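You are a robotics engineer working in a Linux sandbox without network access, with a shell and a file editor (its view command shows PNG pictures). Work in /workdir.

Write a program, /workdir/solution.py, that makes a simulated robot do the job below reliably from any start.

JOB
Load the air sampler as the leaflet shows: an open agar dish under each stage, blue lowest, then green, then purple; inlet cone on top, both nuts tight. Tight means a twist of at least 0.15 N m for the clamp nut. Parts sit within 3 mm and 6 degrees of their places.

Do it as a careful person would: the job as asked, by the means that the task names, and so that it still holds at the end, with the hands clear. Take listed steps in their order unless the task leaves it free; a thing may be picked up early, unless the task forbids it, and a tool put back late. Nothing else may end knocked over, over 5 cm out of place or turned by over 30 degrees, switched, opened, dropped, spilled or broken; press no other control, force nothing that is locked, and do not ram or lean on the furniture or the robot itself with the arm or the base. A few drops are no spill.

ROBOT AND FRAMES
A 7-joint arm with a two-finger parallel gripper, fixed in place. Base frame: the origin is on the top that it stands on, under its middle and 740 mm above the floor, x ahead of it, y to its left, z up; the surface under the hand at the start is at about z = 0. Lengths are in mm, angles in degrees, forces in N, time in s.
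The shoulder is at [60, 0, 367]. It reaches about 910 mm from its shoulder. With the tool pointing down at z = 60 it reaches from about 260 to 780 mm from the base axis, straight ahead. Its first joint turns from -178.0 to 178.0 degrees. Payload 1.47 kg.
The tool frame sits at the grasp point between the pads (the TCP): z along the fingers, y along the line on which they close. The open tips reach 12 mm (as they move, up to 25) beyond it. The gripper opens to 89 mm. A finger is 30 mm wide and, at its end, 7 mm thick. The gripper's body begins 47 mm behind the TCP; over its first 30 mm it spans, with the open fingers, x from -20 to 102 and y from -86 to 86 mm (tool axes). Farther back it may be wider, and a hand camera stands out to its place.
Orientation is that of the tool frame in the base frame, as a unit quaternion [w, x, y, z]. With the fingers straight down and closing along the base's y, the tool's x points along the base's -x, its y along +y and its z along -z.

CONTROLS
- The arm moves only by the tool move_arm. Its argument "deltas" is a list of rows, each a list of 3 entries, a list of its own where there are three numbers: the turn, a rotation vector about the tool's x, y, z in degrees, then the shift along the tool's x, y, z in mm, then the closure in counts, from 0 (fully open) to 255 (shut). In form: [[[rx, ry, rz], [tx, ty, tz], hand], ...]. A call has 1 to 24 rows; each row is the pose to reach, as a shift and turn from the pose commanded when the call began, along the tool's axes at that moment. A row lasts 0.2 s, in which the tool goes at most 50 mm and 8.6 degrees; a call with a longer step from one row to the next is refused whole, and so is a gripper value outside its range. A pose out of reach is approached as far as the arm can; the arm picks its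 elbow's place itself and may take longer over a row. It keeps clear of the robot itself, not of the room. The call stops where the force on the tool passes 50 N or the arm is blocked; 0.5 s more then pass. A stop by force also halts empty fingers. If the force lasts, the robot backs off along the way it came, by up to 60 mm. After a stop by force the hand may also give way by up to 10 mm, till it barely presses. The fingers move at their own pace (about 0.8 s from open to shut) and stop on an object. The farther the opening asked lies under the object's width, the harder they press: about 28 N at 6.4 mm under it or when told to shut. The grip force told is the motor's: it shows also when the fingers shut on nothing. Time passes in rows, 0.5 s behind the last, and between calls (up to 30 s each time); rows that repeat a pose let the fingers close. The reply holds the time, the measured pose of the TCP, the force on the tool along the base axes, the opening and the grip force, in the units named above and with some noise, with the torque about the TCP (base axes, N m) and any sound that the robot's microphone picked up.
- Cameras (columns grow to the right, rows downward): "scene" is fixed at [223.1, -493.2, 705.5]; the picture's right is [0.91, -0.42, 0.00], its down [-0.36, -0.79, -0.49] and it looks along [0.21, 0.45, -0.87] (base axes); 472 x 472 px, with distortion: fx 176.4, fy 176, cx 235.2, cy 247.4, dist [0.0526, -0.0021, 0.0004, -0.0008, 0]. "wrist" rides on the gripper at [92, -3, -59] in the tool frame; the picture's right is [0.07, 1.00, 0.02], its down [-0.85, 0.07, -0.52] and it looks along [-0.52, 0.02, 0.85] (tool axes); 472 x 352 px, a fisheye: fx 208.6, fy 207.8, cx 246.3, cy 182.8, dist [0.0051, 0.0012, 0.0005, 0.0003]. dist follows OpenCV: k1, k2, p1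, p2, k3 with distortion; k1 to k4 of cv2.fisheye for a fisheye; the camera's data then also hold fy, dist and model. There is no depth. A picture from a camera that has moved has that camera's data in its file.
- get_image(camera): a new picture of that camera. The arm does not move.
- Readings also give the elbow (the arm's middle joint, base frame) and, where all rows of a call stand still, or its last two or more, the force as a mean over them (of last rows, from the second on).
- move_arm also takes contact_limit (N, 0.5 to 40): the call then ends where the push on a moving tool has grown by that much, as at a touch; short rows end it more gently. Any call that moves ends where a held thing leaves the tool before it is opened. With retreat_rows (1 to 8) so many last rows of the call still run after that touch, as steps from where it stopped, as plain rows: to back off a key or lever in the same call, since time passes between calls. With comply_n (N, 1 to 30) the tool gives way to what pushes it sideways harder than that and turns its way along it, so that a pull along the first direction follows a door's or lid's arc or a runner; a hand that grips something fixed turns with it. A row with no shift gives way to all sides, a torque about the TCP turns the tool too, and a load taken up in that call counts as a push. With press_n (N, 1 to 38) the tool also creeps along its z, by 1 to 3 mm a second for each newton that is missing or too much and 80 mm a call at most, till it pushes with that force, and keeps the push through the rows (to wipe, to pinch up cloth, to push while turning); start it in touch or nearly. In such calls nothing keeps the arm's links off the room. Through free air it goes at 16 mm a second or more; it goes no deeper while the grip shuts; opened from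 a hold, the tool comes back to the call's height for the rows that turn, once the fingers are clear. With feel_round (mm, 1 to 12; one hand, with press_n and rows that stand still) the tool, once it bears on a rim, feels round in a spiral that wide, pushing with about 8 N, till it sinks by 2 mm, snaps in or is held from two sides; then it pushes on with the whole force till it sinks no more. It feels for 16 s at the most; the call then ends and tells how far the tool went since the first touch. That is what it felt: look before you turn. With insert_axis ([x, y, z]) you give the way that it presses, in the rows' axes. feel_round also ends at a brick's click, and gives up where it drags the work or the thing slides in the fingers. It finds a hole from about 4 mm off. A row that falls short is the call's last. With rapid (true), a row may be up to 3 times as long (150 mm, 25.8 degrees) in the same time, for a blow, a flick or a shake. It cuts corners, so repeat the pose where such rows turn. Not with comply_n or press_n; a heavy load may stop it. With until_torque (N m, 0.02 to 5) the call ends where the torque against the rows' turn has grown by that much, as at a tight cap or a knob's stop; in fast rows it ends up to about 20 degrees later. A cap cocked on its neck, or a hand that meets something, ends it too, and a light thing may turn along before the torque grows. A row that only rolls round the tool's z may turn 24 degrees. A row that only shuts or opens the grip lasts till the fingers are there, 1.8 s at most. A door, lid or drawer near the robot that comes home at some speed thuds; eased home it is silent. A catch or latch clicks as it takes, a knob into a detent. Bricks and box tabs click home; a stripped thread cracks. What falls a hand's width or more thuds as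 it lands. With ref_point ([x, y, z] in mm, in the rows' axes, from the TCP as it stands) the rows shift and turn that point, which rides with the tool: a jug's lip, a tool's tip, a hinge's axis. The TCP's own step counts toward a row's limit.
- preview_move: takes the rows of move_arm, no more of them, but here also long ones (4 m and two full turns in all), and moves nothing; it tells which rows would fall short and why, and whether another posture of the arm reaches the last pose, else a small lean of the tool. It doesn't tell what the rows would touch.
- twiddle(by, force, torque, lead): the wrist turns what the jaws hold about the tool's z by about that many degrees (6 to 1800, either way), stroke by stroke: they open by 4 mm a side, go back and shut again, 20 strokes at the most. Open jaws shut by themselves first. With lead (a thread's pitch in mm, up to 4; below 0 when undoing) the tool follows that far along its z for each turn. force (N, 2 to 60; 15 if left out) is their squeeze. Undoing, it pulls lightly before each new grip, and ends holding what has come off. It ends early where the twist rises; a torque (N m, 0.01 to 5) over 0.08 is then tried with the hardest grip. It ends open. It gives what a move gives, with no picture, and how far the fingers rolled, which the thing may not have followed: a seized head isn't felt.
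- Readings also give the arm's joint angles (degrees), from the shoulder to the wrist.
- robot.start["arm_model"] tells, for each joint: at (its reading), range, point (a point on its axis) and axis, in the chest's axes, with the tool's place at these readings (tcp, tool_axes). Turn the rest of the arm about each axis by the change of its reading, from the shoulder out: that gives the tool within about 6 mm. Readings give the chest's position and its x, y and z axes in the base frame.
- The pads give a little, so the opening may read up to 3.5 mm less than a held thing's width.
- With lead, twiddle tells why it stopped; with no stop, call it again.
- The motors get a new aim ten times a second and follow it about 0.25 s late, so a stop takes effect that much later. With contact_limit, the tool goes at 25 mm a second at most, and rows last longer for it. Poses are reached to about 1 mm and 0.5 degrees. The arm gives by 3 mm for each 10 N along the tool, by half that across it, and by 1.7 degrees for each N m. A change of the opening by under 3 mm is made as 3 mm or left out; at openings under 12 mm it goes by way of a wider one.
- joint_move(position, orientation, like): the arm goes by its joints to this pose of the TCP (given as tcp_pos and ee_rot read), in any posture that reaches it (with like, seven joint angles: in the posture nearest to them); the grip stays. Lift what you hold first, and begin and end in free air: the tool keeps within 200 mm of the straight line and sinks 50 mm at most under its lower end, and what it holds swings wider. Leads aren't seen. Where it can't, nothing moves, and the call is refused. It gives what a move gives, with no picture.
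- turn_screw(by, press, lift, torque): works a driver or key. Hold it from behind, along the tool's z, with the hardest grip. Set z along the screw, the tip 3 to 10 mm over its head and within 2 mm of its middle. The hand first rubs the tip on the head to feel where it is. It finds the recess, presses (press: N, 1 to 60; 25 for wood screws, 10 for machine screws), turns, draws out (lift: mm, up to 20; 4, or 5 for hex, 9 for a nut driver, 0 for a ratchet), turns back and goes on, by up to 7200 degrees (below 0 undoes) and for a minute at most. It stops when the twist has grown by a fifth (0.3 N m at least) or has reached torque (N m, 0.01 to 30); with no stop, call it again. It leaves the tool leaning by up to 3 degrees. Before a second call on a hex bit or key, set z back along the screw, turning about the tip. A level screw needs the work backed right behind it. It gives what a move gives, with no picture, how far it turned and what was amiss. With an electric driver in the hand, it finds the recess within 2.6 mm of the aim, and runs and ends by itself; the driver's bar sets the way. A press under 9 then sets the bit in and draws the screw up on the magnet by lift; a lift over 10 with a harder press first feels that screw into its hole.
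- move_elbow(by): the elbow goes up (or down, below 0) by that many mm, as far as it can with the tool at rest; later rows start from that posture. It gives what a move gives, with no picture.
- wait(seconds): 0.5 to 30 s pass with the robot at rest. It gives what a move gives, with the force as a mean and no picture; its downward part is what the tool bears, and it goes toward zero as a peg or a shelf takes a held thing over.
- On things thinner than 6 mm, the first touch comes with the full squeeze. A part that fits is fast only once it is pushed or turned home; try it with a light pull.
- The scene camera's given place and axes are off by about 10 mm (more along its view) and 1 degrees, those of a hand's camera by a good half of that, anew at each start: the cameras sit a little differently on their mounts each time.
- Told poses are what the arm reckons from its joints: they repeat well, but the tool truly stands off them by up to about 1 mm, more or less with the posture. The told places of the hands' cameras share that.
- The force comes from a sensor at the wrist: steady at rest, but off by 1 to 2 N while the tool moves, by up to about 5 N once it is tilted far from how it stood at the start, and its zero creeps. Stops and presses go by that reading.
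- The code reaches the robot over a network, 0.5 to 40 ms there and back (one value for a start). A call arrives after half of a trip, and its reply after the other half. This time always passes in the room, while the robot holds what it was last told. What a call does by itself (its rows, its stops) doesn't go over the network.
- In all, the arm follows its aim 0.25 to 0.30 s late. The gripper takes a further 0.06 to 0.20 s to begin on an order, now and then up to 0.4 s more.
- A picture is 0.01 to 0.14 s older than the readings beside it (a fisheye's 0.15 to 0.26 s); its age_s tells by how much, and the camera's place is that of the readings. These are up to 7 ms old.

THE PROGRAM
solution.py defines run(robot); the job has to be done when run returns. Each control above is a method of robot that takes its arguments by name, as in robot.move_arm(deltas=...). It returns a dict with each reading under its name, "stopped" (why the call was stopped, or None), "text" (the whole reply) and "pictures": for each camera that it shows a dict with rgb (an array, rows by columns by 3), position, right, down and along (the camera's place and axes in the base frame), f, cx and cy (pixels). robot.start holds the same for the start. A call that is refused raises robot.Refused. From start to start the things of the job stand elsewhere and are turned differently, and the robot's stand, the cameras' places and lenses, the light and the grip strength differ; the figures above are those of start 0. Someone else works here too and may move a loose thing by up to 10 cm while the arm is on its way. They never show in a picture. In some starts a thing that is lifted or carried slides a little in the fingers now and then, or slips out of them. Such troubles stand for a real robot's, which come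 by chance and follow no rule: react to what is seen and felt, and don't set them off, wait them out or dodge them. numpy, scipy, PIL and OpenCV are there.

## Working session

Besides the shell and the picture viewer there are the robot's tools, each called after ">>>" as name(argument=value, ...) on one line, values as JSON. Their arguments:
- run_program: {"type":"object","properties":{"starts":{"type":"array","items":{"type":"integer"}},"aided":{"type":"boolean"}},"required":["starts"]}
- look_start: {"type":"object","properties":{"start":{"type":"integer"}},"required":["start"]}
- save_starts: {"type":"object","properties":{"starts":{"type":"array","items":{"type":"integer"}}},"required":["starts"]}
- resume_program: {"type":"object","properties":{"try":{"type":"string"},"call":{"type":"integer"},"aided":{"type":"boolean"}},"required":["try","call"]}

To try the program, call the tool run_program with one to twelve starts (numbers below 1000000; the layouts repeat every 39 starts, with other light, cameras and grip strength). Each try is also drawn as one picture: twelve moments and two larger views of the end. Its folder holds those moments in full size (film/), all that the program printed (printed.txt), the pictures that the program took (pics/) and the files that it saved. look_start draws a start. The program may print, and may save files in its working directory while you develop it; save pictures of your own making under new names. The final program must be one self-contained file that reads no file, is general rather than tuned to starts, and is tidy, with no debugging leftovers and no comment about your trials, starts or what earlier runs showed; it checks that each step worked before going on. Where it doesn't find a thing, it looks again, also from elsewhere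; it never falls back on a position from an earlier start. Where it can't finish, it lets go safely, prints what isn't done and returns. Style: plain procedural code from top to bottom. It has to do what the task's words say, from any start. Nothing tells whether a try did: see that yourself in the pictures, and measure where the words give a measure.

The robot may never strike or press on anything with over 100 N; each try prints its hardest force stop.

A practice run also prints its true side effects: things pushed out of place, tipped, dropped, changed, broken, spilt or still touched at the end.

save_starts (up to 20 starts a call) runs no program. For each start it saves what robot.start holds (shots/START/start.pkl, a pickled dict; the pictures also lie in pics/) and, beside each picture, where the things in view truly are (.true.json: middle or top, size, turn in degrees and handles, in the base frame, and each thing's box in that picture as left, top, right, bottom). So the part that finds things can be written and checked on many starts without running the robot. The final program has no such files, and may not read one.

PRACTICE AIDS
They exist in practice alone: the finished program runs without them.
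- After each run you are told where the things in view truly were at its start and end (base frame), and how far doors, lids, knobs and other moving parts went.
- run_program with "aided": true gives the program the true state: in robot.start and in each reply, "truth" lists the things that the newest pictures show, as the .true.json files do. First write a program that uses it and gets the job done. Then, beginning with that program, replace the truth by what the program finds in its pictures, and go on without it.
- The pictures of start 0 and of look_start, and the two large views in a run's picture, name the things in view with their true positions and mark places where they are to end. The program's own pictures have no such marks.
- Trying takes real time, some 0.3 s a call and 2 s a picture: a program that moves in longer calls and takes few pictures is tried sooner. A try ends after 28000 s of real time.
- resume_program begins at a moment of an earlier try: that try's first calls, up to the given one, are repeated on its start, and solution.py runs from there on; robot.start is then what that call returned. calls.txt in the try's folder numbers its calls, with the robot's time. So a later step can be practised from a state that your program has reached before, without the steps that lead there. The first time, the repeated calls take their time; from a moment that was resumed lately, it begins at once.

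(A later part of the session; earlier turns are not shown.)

View /workdir/dev/m_wrist.jpg

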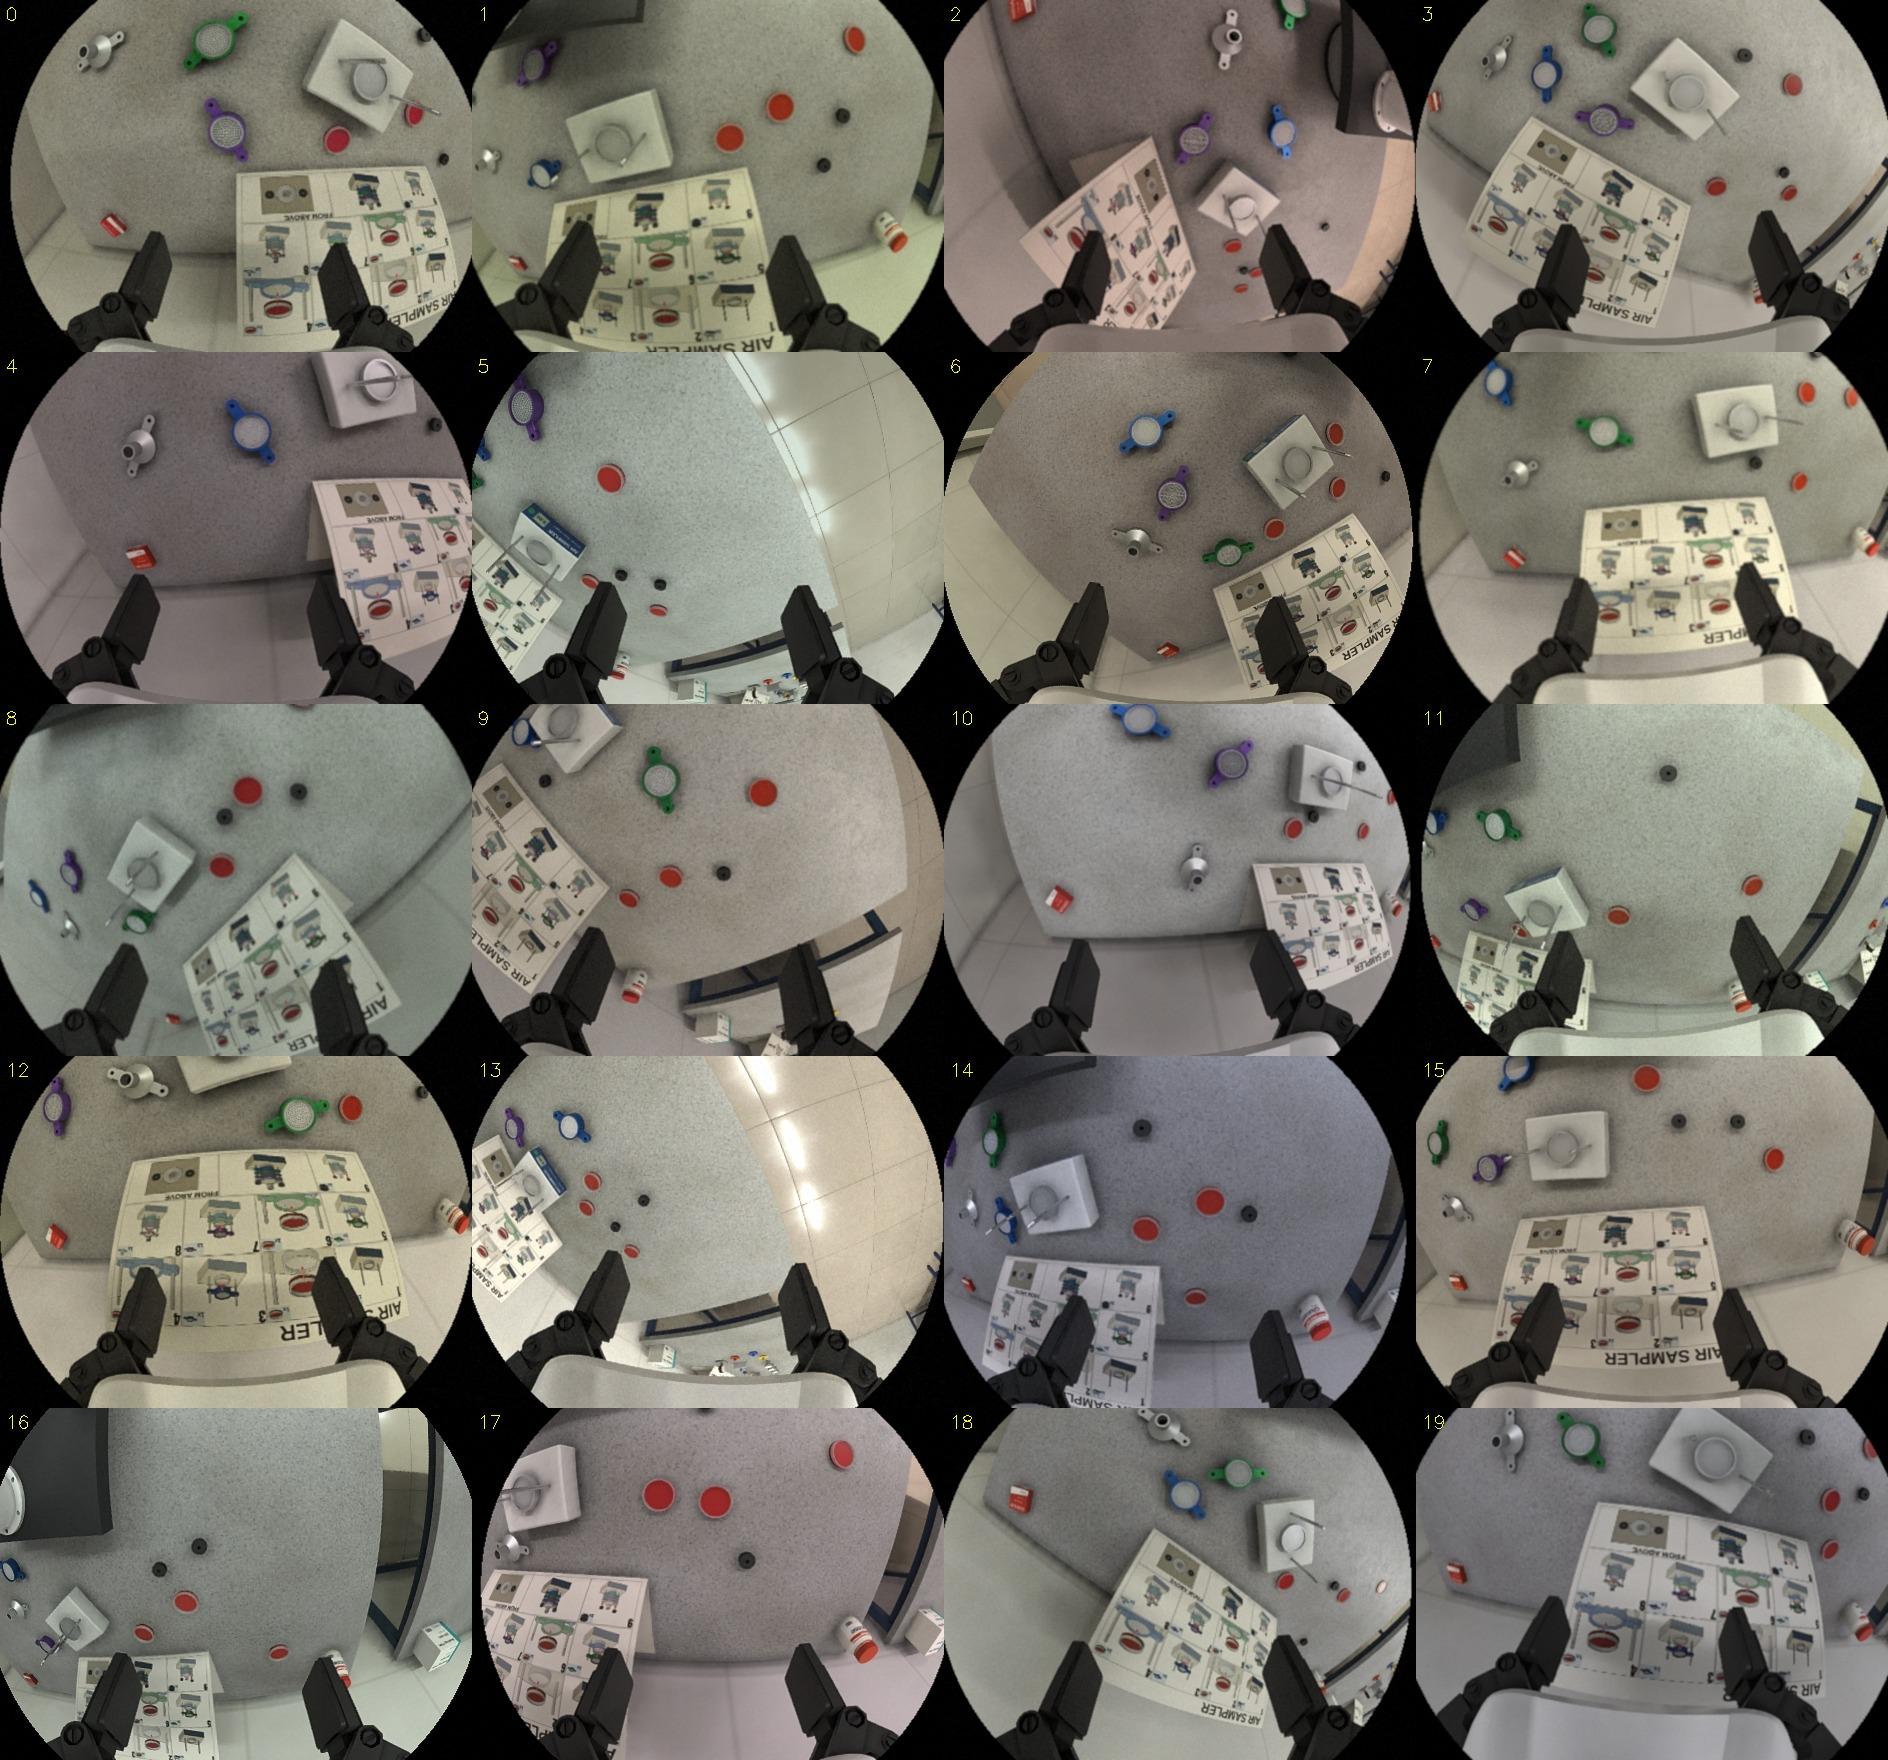

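View /workdir/dev/m_scene.jpg

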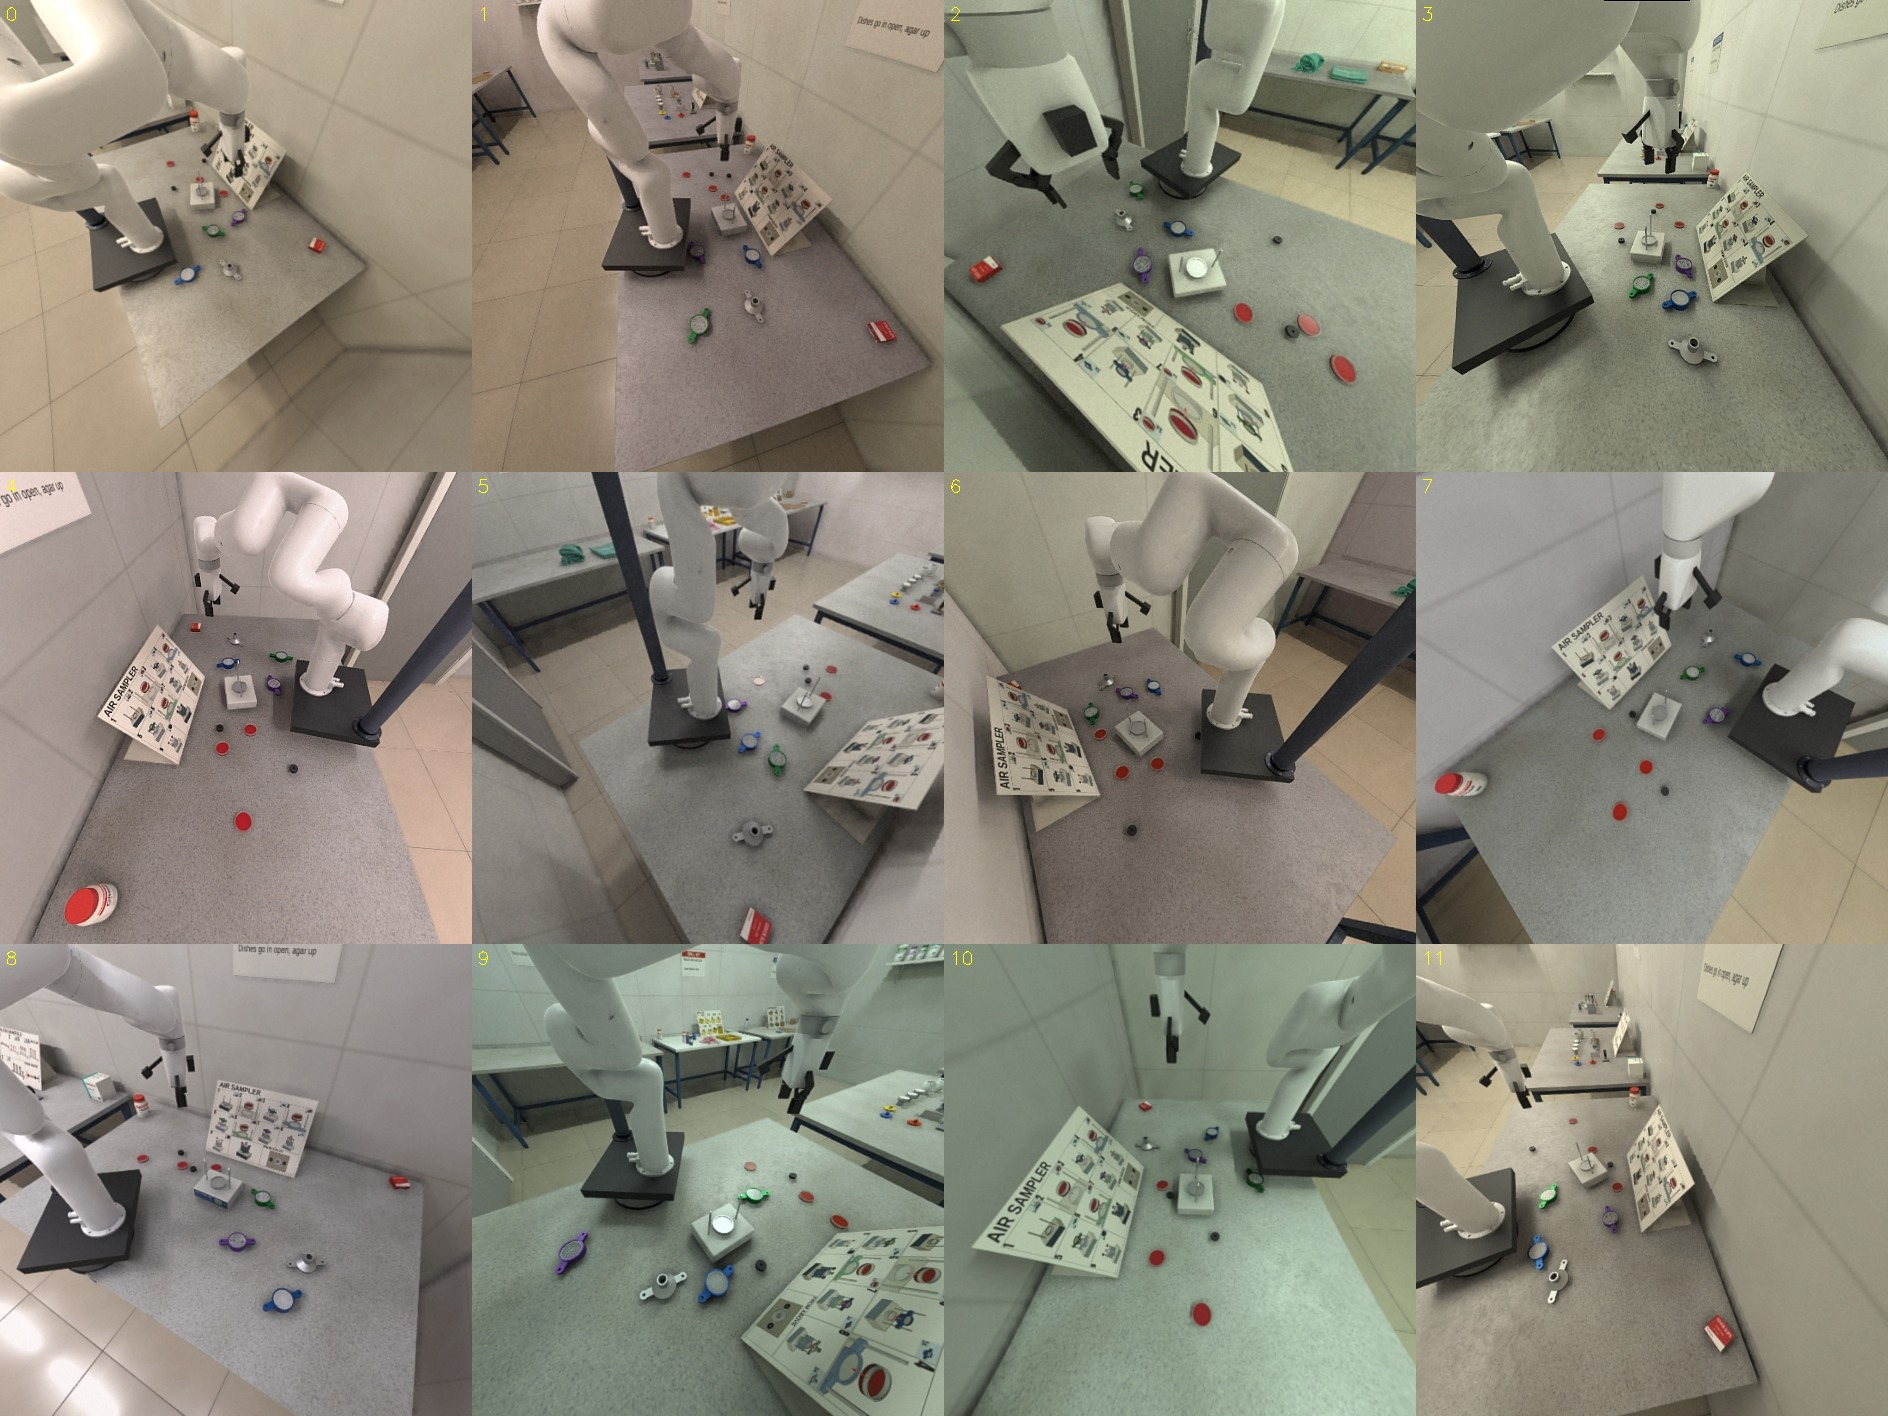

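```bash
cd /workdir; cat > dev/base0.py <<'E'
import numpy as np, cv2, pickle, time
from scipy.spatial.transform import Rotation as Rot
S={}
def quatR(q): return Rot.from_quat([q[1],q[2],q[3],q[0]]).as_matrix()
def Rquat(R):
    q=Rot.from_matrix(R).as_quat(); return [float(q[3]),float(q[0]),float(q[1]),float(q[2])]
def rz(a): return Rot.from_euler('z',a,degrees=True).as_matrix()
def ry(a): return Rot.from_euler('y',a,degrees=True).as_matrix()
def rx(a): return Rot.from_euler('x',a,degrees=True).as_matrix()
DOWN=np.diag([-1.,1,-1])
def down(yaw,pitch=0): return rz(yaw)@ry(-pitch)@DOWN
def init(robot):
    r=robot.start
    S.update(p=np.array(r['tcp_pos'],float),R=quatR(r['ee_rot']),hand=0,last=r,n=0)
def sync(r):
    S['p']=np.array(r['tcp_pos'],float);S['R']=quatR(r['ee_rot'])
def brief(r):
    return f"t={r['time']} p={r['tcp_pos']} F={r['wrist_force']} M={r['moment']} op={r['opening']} g={r['grasp_force']} stop={r['stopped']}"
def move(robot,p=None,R=None,hand=None,step=45,turn=8,hold=0,**kw):
    p=S['p'] if p is None else np.array(p,float); R=S['R'] if R is None else R
    if hand is not None: S['hand']=hand
    while True:
        d=S['R'].T@(p-S['p']); w=Rot.from_matrix(S['R'].T@R).as_rotvec(degrees=True)
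        n=int(max(1,np.ceil(np.linalg.norm(d)/step),np.ceil(np.linalg.norm(w)/turn)))
        m=min(n,24-hold)
        rows=[[list(map(float,w*k/n)),list(map(float,d*k/n)),S['hand']] for k in range(1,m+1)]
        if m==n: rows+= [rows[-1]]*hold
        r=robot.move_arm(deltas=rows,**kw); S['last']=r
        S['p']=S['p']+S['R']@(d*m/n); S['R']=S['R']@Rot.from_rotvec(w*m/n,degrees=True).as_matrix()
        if r['stopped']:
            print('STOP',r['text']); sync(r); return r
        if m==n:
            e=np.array(r['tcp_pos'])-S['p']; ew=Rot.from_matrix(S['R'].T@quatR(r['ee_rot'])).as_rotvec(degrees=True)
            print('moved',brief(r),'err',e.round(1),ew.round(2),r['joint angles'],list(r['pictures']))
            return r
def snap(robot,name,cam='wrist'):
    r=robot.get_image(camera=cam)
    pickle.dump(r,open(f"s{S['n']:03d}_{name}.pkl",'wb')); S['n']+=1
    return r
E
cat dev/base0.py > solution.py; cat >> solution.py <<'E'
def run(robot):
    init(robot)
    print([x for x in dir(robot) if not x.startswith('_')])
    T={}
    for t in robot.start['truth']: T.setdefault(t['name'],[]).append(t)
    r=move(robot,[459,55,330]); print(r['text']); print({k:v for k,v in r.items() if k not in('pictures','text','truth')})
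    L=T['leaflet'][0]; c=np.array(L['centre']); a=L['yaw']+90
    u=rz(a)@[1,0,0]; v=rz(a)@[0,1,0]
    for dv in (-130,0,130):
        for du,z in ((-50,300),(-90,200)):
            p=c+u*du+v*dv; p[2]=z
            move(robot,p,down(a,15)); r=snap(robot,'leaf')
    print(r['text'])
    P=T['sampler pump'][0]; c=np.array(P['centre'])
    for yaw in (P['yaw']+90,P['yaw']+135,P['yaw']+180):
        move(robot,[c[0],c[1],200],down(yaw)); snap(robot,'pump'); snap(robot,'pumpscene','scene')
    for name in ('medium sieve stage','inlet cone'):
        t=T[name][0]; c=np.array(t['centre'])
        y0=(t['yaw']+90+90)%180-90
        move(robot,[c[0],c[1],200],down(y0))
        for yaw in (y0,y0-90):
            move(robot,[c[0],c[1],t['foot_top_z'][1]+25],down(yaw)); snap(robot,name.split()[0])
            u=rz(yaw)@[1,0,0]
            move(robot,S['p']+u*60); snap(robot,name.split()[0])
        snap(robot,'scene','scene')
        move(robot,[c[0],c[1],200])
    for c in ([229,350],[268,570]):
        move(robot,[c[0],c[1],220],down(70))
        move(robot,[c[0],c[1],40],down(70)); snap(robot,'small')
        move(robot,S['p']+rz(70)@[60,0,0]); snap(robot,'small')
        move(robot,[c[0],c[1],40],down(70))
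        move(robot,[c[0],c[1],20],down(70)); snap(robot,'small')
        move(robot,[c[0],c[1],120],down(70))
    r=robot.preview_move(deltas=[[[0,0,0],[-400,0,0],0]]); print(r)
    r=robot.preview_move(deltas=[[[0,0,0],[300,0,0],0],[[0,0,0],[500,0,60],0]]); print(r)
    r=robot.preview_move(deltas=[[[0,0,0],[30,0,0],0]]); print(r)
E
```

```text
(no output)
```

>>> run_program(starts=[0], aided=true)

```text
start 0: the program ran to its end; ended at 49 s after 65 calls; force stops 0; side effects: none; picture: runs/003_start0/film.png
truly, at the start (base frame, mm): blood agar dish middle [466.0, 207.0, 6.0], turned -144.0 degrees; fine sieve stage middle [153.0, -168.0, 12.0], turned 15.0 degrees; blood agar dish middle [268.0, 570.0, 6.0], turned -140.0 degrees; medium sieve stage middle [325.0, -6.0, 12.0], turned 134.0 degrees; blood agar dish middle [384.0, 365.0, 6.0], turned -75.0 degrees; coarse sieve stage middle [467.0, 19.0, 12.0], turned 33.0 degrees; inlet cone middle [319.0, -217.0, 25.0], turned 111.0 degrees; clamp nut middle [461.0, 508.0, 8.0], turned 85.0 degrees; clamp nut middle [229.0, 350.0, 8.0], turned -16.0 degrees; sampler pump middle [352.0, 216.0, 78.0], turned -108.0 degrees; leaflet middle [614.0, 259.0, 132.0], turned -82.0 degrees
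truly, at the end (base frame, mm): blood agar dish middle [466.0, 207.0, 6.0], turned -144.0 degrees; fine sieve stage middle [153.0, -168.0, 12.0], turned 15.0 degrees; blood agar dish middle [268.0, 570.0, 6.0], turned -140.0 degrees; medium sieve stage middle [325.0, -6.0, 12.0], turned 134.0 degrees; blood agar dish middle [384.0, 365.0, 6.0], turned -75.0 degrees; coarse sieve stage middle [467.0, 19.0, 12.0], turned 33.0 degrees; inlet cone middle [319.0, -217.0, 25.0], turned 111.0 degrees; clamp nut middle [461.0, 508.0, 8.0], turned 85.0 degrees; clamp nut middle [229.0, 350.0, 8.0], turned -16.0 degrees; sampler pump middle [352.0, 216.0, 78.0], turned -108.0 degrees; leaflet middle [614.0, 259.0, 132.0], turned -82.0 degrees
 [0.0, 13.0]}, {'name': 'blood agar dish', 'centre': [268.0, 570.0, 6.0], 'size': [50.0, 50.0, 13.0], 'yaw': -140.0, 'tilt': 0, 'foot_top_z': [0.0, 13.0]}, {'name': 'blood agar dish', 'centre': [384.0, 365.0, 6.0], 'size': [50.0, 50.0, 13.0], 'yaw': -75.0, 'tilt': 0, 'foot_top_z': [0.0, 13.0]}, {'name': 'coarse sieve stage', 'centre': [467.0, 19.0, 12.0], 'size': [120.0, 60.0, 24.0], 'yaw': 33.0, 'tilt': 0, 'foot_top_z': [0.0, 24.0]}, {'name': 'inlet cone', 'centre': [319.0, -217.0, 25.0], 'size': [120.0, 60.0, 50.0], 'yaw': 111.0, 'tilt': 0, 'foot_top_z': [0.0, 50.0]}, {'name': 'clamp nut', 'centre': [461.0, 508.0, 8.0], 'size': [27.0, 27.0, 17.0], 'yaw': 85.0, 'tilt': 0, 'foot_top_z': [0.0, 17.0]}, {'name': 'clamp nut', 'centre': [229.0, 350.0, 8.0], 'size': [27.0, 27.0, 17.0], 'yaw': -16.0, 'tilt': 0, 'foot_top_z': [0.0, 17.0]}, {'name': 'sampler pump', 'centre': [352.0, 216.0, 78.0], 'size': [150.0, 120.0, 156.0], 'yaw': -108.0, 'tilt': 0, 'foot_top_z': [0.0, 156.0]}, {'name': 'leaflet', 'centre': [614.0, 259.0, 132.0], 'size': [420.0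, 193.0, 265.0], 'yaw': -82.0, 'tilt': 0, 'foot_top_z': [0.0, 265.0]}], 'pictures': {}}
{'stopped': None, 'text': 'every row is in reach', 'every row is in reach': '', 'truth': [{'name': 'blood agar dish', 'centre': [466.0, 207.0, 6.0], 'size': [50.0, 50.0, 13.0], 'yaw': -144.0, 'tilt': 0, 'foot_top_z': [0.0, 13.0]}, {'name': 'blood agar dish', 'centre': [268.0, 570.0, 6.0], 'size': [50.0, 50.0, 13.0], 'yaw': -140.0, 'tilt': 0, 'foot_top_z': [0.0, 13.0]}, {'name': 'blood agar dish', 'centre': [384.0, 365.0, 6.0], 'size': [50.0, 50.0, 13.0], 'yaw': -75.0, 'tilt': 0, 'foot_top_z': [0.0, 13.0]}, {'name': 'coarse sieve stage', 'centre': [467.0, 19.0, 12.0], 'size': [120.0, 60.0, 24.0], 'yaw': 33.0, 'tilt': 0, 'foot_top_z': [0.0, 24.0]}, {'name': 'inlet cone', 'centre': [319.0, -217.0, 25.0], 'size': [120.0, 60.0, 50.0], 'yaw': 111.0, 'tilt': 0, 'foot_top_z': [0.0, 50.0]}, {'name': 'clamp nut', 'centre': [461.0, 508.0, 8.0], 'size': [27.0, 27.0, 17.0], 'yaw': 85.0, 'tilt': 0, 'foot_top_z': [0.0, 17.0]}, {'name': 'clamp nut', 'centre': [229.0, 350.0, 8.0], 'size': [27.0, 27.0, 17.0], 'yaw': -16.0, 'tilt': 0, 'foot_top_z': [0.0, 17.0]}, {'name': 'sampler pump', 'centre': [352.0, 216.0, 78.0], 'size': [150.0, 120.0, 156.0], 'yaw': -108.0, 'tilt': 0, 'foot_top_z': [0.0, 156.0]}, {'name': 'leaflet', 'centre': [614.0, 259.0, 132.0], 'size': [420.0, 193.0, 265.0], 'yaw': -82.0, 'tilt': 0, 'foot_top_z': [0.0, 265.0]}], 'pictures': {}}
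```

```bash
cd /workdir; ls runs/003_start0 runs/003_start0/*/ | head -100; sed -e "s/'truth': .*//" runs/003_start0/printed.txt | cut -c1-700; head -5 runs/003_start0/calls.txt
```

```text
runs/003_start0:
calls.txt
film
film.png
pics
printed.txt
s000_leaf.pkl
s001_leaf.pkl
s002_leaf.pkl
s003_leaf.pkl
s004_leaf.pkl
s005_leaf.pkl
s006_pump.pkl
s007_pumpscene.pkl
s008_pump.pkl
s009_pumpscene.pkl
s010_pump.pkl
s011_pumpscene.pkl
s012_medium.pkl
s013_medium.pkl
s014_medium.pkl
s015_medium.pkl
s016_scene.pkl
s017_inlet.pkl
s018_inlet.pkl
s019_inlet.pkl
s020_inlet.pkl
s021_scene.pkl
s022_small.pkl
s023_small.pkl
s024_small.pkl
s025_small.pkl
s026_small.pkl
s027_small.pkl
solution.py

runs/003_start0/film/:
00_0s.png
01_6s.png
02_10s.png
03_12s.png
04_14s.png
05_21s.png
06_28s.png
07_32s.png
08_38s.png
09_43s.png
10_49s.png
11_49s.png

runs/003_start0/pics/:
000_scene.json
000_scene.png
000_wrist.json
000_wrist.png
003_wrist.json
003_wrist.png
005_wrist.json
005_wrist.png
007_wrist.json
007_wrist.png
010_wrist.json
010_wrist.png
012_wrist.json
012_wrist.png
014_wrist.json
014_wrist.png
016_wrist.json
016_wrist.png
017_scene.json
017_scene.png
019_wrist.json
019_wrist.png
020_scene.json
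020_scene.png
022_wrist.json
022_wrist.png
023_scene.json
023_scene.png
026_wrist.json
026_wrist.png
028_wrist.json
028_wrist.png
031_wrist.json
031_wrist.png
033_wrist.json
033_wrist.png
034_scene.json
034_scene.png
038_wrist.json
038_wrist.png
041_wrist.json
041_wrist.png
043_wrist.json
043_wrist.png
045_wrist.json
045_wrist.png
046_scene.json
046_scene.png
051_wrist.json
['Refused', 'start']
moved t=1.0 p=[459.0, 54.9, 330.3] F=[0.1, -0.1, 0.3] M=[0.03, 0.01, -0.01] op=88.7 g=0.1 stop=None err [ 0.  -0.1  0.3] [-0.11 -0.11  0.  ] [82.1, -33.7, -63.5, 128.1, -31.6, 71.3, -145.9] []
time: 1.0
tcp_pos: [459.0, 54.9, 330.3]
ee_rot: [0.001, 0.0, 1.0, 0.001]
wrist_force: [0.1, -0.1, 0.3]
moment: [0.03, 0.01, -0.01]
opening: 88.7
grasp_force: 0.1
joint angles: [82.1, -33.7, -63.5, 128.1, -31.6, 71.3, -145.9]
elbow: [86.9, -147.9, 623.9]
joints allow a turn about the tool's z of: [340.0, -50.0]
chest position: [0.2, 0.1, 367.2]
chest axes: [[1.0, 0.0, 0.0], [0.0, 1.0, 0.0], [0.0, 0.0, 1.0]]
{'stopped': None, 'time': 1.0, 'tcp_pos': [459.0, 54.9, 330.3], 'ee_rot': [0.001, 0.0, 1.0, 0.001], 'wrist_force': [0.1, -0.1, 0.3], 'moment': [0.03, 0.01, -0.01], 'opening': 88.7, 'grasp_force': 0.1, 'joint angles': [82.1, -33.7, -63.5, 128.1, -31.6, 71.3, -145.9], 'elbow': [86.9, -147.9, 623.9], "joints allow a turn about the tool's z of": [340.0, -50.0], 'chest position': [0.2, 0.1, 367.2], 'chest axes': [[1.0, 0.0, 0.0], [0.0, 1.0, 0.0], [0.0, 0.0, 1.0]]}
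moved t=2.3 p=[582.5, 123.5, 299.5] F=[-0.2, 0.1, -0.5] M=[-0.02, -0.05, 0.0] op=88.7 g=0.0 stop=None err [-0.1  0.2 -0.5] [-0.02  0.25 -0.09] [118.8, -24.7, -98.7, 118.6, -36.9, 47.7, -149.0] []
moved t=3.5 p=[542.5, 117.4, 199.4] F=[-0.1, 0.2, -0.6] M=[-0.03, -0.03, -0.01] op=88.7 g=0.2 stop=None err [-0.5 -0.3 -0.6] [-0.02  0.03 -0.21] [124.4, -25.1, -110.9, 131.9, -48.8, 31.9, -138.9] []
moved t=5.0 p=[563.9, 251.9, 300.3] F=[0.2, 0.3, -0.7] M=[-0.05, -0.01, -0.02] op=88.7 g=0.1 stop=None err [-0.6 -0.1  0.3] [0.13 0.03 0.  ] [144.3, -27.0, -107.9, 111.3, -41.3, 52.3, -132.9] []
moved t=6.2 p=[525.1, 246.2, 200.0] F=[-0.1, -0.2, -0.6] M=[0.04, -0.04, 0.01] op=88.7 g=0.0 stop=None err [ 0.2 -0.3  0. ] [-0.    0.02 -0.1 ] [148.9, -28.4, -117.6, 124.3, -52.4, 38.1, -121.7] []
moved t=7.6 p=[546.7, 380.6, 300.0] F=[0.2, 0.6, -0.7] M=[-0.1, -0.03, -0.04] op=88.7 g=0.0 stop=None err [ 0.3 -0.2  0. ] [-0.    0.02 -0.1 ] [170.7, -37.7, -115.6, 95.3, -49.6, 62.5, -119.3] []
moved t=8.8 p=[506.8, 375.2, 200.1] F=[0.0, 0.2, -0.7] M=[-0.03, -0.03, -0.01] op=88.7 g=0.0 stop=None err [ 0.  -0.   0.1] [-0.    0.02 -0.1 ] [169.2, -42.2, -117.8, 108.5, -61.6, 52.3, -106.8] []
taken
moved t=10.4 p=[351.9, 215.1, 199.6] F=[-0.1, -0.1, -0.1] M=[-0.01, 0.0, 0.0] op=88.7 g=0.0 stop=None err [-0.1 -0.9 -0.4] [-0.18 -0.43 -0.05] [112.0, -31.3, -76.4, 146.8, -41.9, 49.4, -94.1] []
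moved t=12.2 p=[352.2, 215.6, 199.9] F=[0.0, 0.2, 0.1] M=[-0.03, 0.0, -0.01] op=88.7 g=0.1 stop=None err [ 0.2 -0.4 -0.1] [-0.22 -0.05  0.07] [116.4, -41.2, -79.4, 145.3, -50.7, 56.5, -132.7] []
moved t=14.1 p=[352.2, 215.8, 199.7] F=[0.4, 0.0, -0.1] M=[0.01, 0.06, -0.03] op=88.7 g=0.0 stop=None err [ 0.2 -0.2 -0.3] [ 0.03  0.16 -0.02] [119.5, -50.3, -80.4, 144.0, -57.8, 64.0, -172.7] []
moved t=15.9 p=[324.5, -6.9, 199.7] F=[0.1, 0.0, 0.1] M=[-0.01, 0.02, 0.0] op=88.7 g=0.0 stop=None err [-0.5 -0.9 -0.3] [ 0.11  0.04 -0.05] [66.4, -74.9, -69.2, 161.1, -65.8, 82.2, -175.4] []
moved t=17.2 p=[325.0, -6.4, 48.7] F=[-0.2, 0.1, -0.1] M=[-0.01, -0.04, 0.0] op=88.7 g=0.0 stop=None err [ 0.  -0.4 -0.3] [ 0.06  0.15 -0.05] [78.2, -72.5, -107.7, 159.5, -100.4, 67.7, -167.0] []
moved t=18.2 p=[368.7, 35.8, 49.5] F=[-0.1, 0.2, 0.1] M=[-0.03, -0.03, 0.0] op=88.7 g=0.0 stop=None err [0.5 0.1 0.5] [ 0.17  0.19 -0.05] [93.4, -75.9, -106.4, 151.4, -97.6, 70.0, -159.9] []
moved t=21.3 p=[324.8, -6.0, 49.1] F=[0.1, 0.1, -0.1] M=[0.0, 0.02, -0.01] op=88.7 g=0.0 stop=None err [-0.2  0.   0.1] [-0.09 -0.21  0.16] [75.6, -78.9, -107.3, 160.0, -102.7, 73.7, -78.0] []
moved t=22.3 p=[367.1, -49.4, 49.2] F=[0.0, 0.0, 0.0] M=[-0.02, -0.01, -0.01] op=88.7 g=0.0 stop=None err [ 0.4 -0.2  0.2] [-0.04 -0.11  0.16] [76.7, -78.8, -106.0, 151.5, -98.8, 72.6, -86.0] []
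moved t=23.7 p=[324.9, -5.8, 200.5] F=[0.2, 0.1, 0.0] M=[-0.02, 0.02, -0.01] op=88.7 g=0.1 stop=None err [-0.1  0.2  0.5] [-0.13 -0.32  0.01] [68.0, -78.8, -69.6, 160.9, -67.6, 85.7, -83.9] []
moved t=26.1 p=[319.5, -200.1, 199.0] F=[0.1, 0.4, 0.1] M=[-0.05, 0.01, 0.0] op=88.7 g=0.0 stop=None err [ 0.5 16.9 -1. ] [-0.23 -0.04  5.37] [53.6, -106.5, -71.5, 147.6, -83.3, 113.7, -175.7] []
moved t=26.9 p=[320.2, -198.0, 179.9] F=[-0.1, -0.1, 0.1] M=[0.0, -0.02, 0.0] op=88.7 g=0.0 stop=None err [  1.2  19.  104.9] [-0.13  0.09  5.94] [54.7, -115.7, -73.2, 148.7, -90.0, 120.5, -175.4] []
moved t=27.9 p=[378.0, -182.8, 180.0] F=[0.0, 0.2, -0.2] M=[-0.05, 0.01, -0.01] op=88.7 g=0.1 stop=None err [  3.   12.7 105. ] [-0.08  0.45  5.94] [64.9, -101.5, -76.5, 141.2, -86.7, 107.7, -169.8] []
moved t=30.9 p=[319.9, -197.8, 179.2] F=[0.0, 0.1, -0.2] M=[-0.01, -0.01, 0.0] op=88.7 g=0.0 stop=None err [  0.9  19.2 104.2] [ 0.09 -0.06  6.05] [49.3, -96.6, -77.4, 149.2, -82.6, 102.2, -86.4] []
moved t=31.9 p=[335.7, -256.4, 179.5] F=[-0.1, 0.1, -0.1] M=[-0.02, -0.01, 0.0] op=88.7 g=0.0 stop=None err [ -4.8  16.6 104.5] [0.22 0.12 5.73] [51.9, -95.7, -78.2, 139.6, -84.7, 102.2, -93.8] []
moved t=33.4 p=[320.5, -198.0, 304.6] F=[-0.2, 0.0, -0.1] M=[0.01, -0.03, -0.01] op=88.7 g=0.0 stop=None err [  1.5  19.  104.6] [ 0.12 -0.22  5.79] [56.2, -88.5, -57.1, 139.0, -63.2, 109.8, -84.8] []
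moved t=37.5 p=[290.4, 375.5, 323.3] F=[-0.1, -0.1, -0.3] M=[0.01, -0.03, -0.01] op=88.7 g=0.2 stop=None err [ 61.4  25.5 103.3] [-0.01  0.41  5.99] [158.2, -60.8, -71.9, 118.0, -55.9, 90.9, -142.9] []
moved t=38.9 p=[289.3, 375.0, 143.8] F=[-0.2, 0.2, -0.1] M=[-0.04, -0.03, -0.01] op=88.7 g=0.0 stop=None err [ 60.3  25.  103.8] [-0.13  0.19  6.09] [161.2, -69.1, -94.4, 128.5, -75.7, 74.0, -137.0] []
moved t=39.9 p=[315.6, 428.5, 143.7] F=[0.0, -0.4, -0.2] M=[0.06, -0.02, -0.02] op=88.7 g=0.1 stop=None err [ 66.1  22.1 103.7] [-0.13  0.19  6.24] [171.7, -70.2, -97.6, 115.5, -74.6, 75.1, -140.0] []
moved t=40.9 p=[289.4, 374.9, 144.5] F=[0.0, 0.3, -0.1] M=[-0.04, -0.01, -0.01] op=88.7 g=0.0 stop=None err [ 60.4  24.9 104.5] [-0.03 -0.16  6.09] [161.1, -68.1, -94.6, 128.8, -75.3, 73.0, -137.1] []
moved t=41.7 p=[289.3, 375.2, 124.6] F=[-0.2, 0.1, -0.2] M=[-0.02, -0.03, 0.01] op=88.7 g=0.0 stop=None err [ 60.3  25.2 104.6] [-0.07  0.09  6.15] [162.2, -69.9, -97.3, 128.5, -78.1, 72.1, -136.3] []
moved t=42.9 p=[289.3, 375.3, 224.1] F=[-0.1, 0.1, -0.4] M=[0.0, -0.01, 0.01] op=88.7 g=0.0 stop=None err [ 60.3  25.3 104.1] [-0.09 -0.07  6.15] [158.4, -65.2, -83.3, 126.3, -66.0, 80.6, -139.6] []
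moved t=44.1 p=[314.0, 458.5, 262.6] F=[-0.2, 0.1, -0.3] M=[0.0, -0.03, -0.02] op=88.7 g=0.1 stop=None err [  46.  -111.5   42.6] [-0.13  0.19  6.15] [175.6, -57.3, -91.0, 105.7, -58.3, 80.9, -145.6] []
moved t=44.8 p=[316.4, 457.4, 240.3] F=[-0.1, 0.2, -0.2] M=[-0.04, -0.02, 0.0] op=88.7 g=0.0 stop=None err [  48.4 -112.6  200.3] [-0.07  0.09  6.15] [175.6, -58.6, -93.1, 107.2, -60.3, 78.7, -145.0] []
moved t=45.8 p=[317.6, 458.0, 240.8] F=[-0.2, 0.1, -0.3] M=[-0.03, -0.04, 0.0] op=88.7 g=0.1 stop=None err [  29.1 -168.4  200.8] [-0.08 -0.48  6.66] [175.2, -59.7, -92.2, 107.3, -61.6, 79.1, -144.0] []
moved t=46.8 p=[290.7, 403.4, 240.0] F=[-0.3, 0.0, -0.3] M=[-0.01, -0.05, 0.0] op=88.7 g=0.1 stop=None err [  22.7 -166.6  200. ] [-0.11 -0.64  6.66] [163.0, -58.4, -85.8, 121.3, -60.8, 76.9, -141.1] []
moved t=47.6 p=[289.8, 404.4, 220.7] F=[-0.3, -0.1, -0.4] M=[0.01, -0.05, 0.0] op=88.7 g=0.1 stop=None err [  21.8 -165.6  200.7] [-0.08 -0.48  6.66] [164.1, -59.1, -88.5, 122.0, -62.6, 75.0, -140.4] []
moved t=48.8 p=[290.6, 403.7, 320.3] F=[0.0, -0.1, -0.3] M=[0.0, -0.02, 0.0] op=88.7 g=0.1 stop=None err [  22.6 -166.3  200.3] [-0.22 -0.29  6.66] [162.0, -54.7, -77.1, 114.6, -53.0, 85.3, -144.2] []
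{'stopped': None, 'text': 'would fall short: row 1 (row 1: joint 1 at its end (1 is at the shoulder); short by 336.0 mm and 0.0 degrees; no clear posture reaches the last pose from here)', 'would fall short': 'row 1 (row 1: joint 1 at its end (1 is at the shoulder); short by 336.0 mm and 0.0 degrees; no clear posture reaches the last pose from here)', 
{'stopped': None, 'text': "would fall short: row 1, 2 (row 1: the arm would meet the robot's body; short by 8.0 mm and 0.0 degrees; no clear posture reaches the last pose from here)", 'would fall short': "row 1, 2 (row 1: the arm would meet the robot's body; short by 8.0 mm and 0.0 degrees; no clear posture reaches the last pose from here)", 
{'stopped': None, 'text': 'every row is in reach', 'every row is in reach': '', 
1 1.0 s move_arm
2 2.3 s move_arm
3 2.4 s get_image
4 3.5 s move_arm
5 3.6 s get_image
```

```bash
cd /workdir; cat > dev/view.py <<'E'
import pickle,sys,glob,numpy as np,cv2
def mont(ims,w,out):
    h=max(i.shape[0] for i in ims); W=max(i.shape[1] for i in ims)
    ims=[cv2.copyMakeBorder(i,0,h-i.shape[0],0,W-i.shape[1],cv2.BORDER_CONSTANT) for i in ims]
    while len(ims)%w: ims.append(ims[0]*0)
    cv2.imwrite(out,np.vstack([np.hstack(ims[i:i+w]) for i in range(0,len(ims),w)]))
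if __name__=='__main__':
    sc=float(sys.argv[1]);w=int(sys.argv[2]);flip=int(sys.argv[3]);ims=[]
    for f in sys.argv[4:]:
        if f.endswith('pkl'): im=list(pickle.load(open(f,'rb'))['pictures'].values())[0]['rgb'][:,:,::-1]
        else: im=cv2.imread(f)
        if flip: im=im[::-1,::-1]
        im=cv2.resize(im,None,fx=sc,fy=sc,interpolation=cv2.INTER_CUBIC if sc>1 else cv2.INTER_AREA)
        cv2.putText(im,f.split('/')[-1][:-4],(3,14),0,.45,(0,255,255));ims.append(im)
    mont(ims,w,'/workdir/dev/v.png')
E
python3 dev/view.py 2 2 1 runs/003_start0/s00[0345]_leaf.pkl; cp dev/v.png dev/v1.png; python3 dev/view.py 1.6 2 0 runs/003_start0/s0{06,10,12,13,14,15}*.pkl
```

```text
(no output)
```

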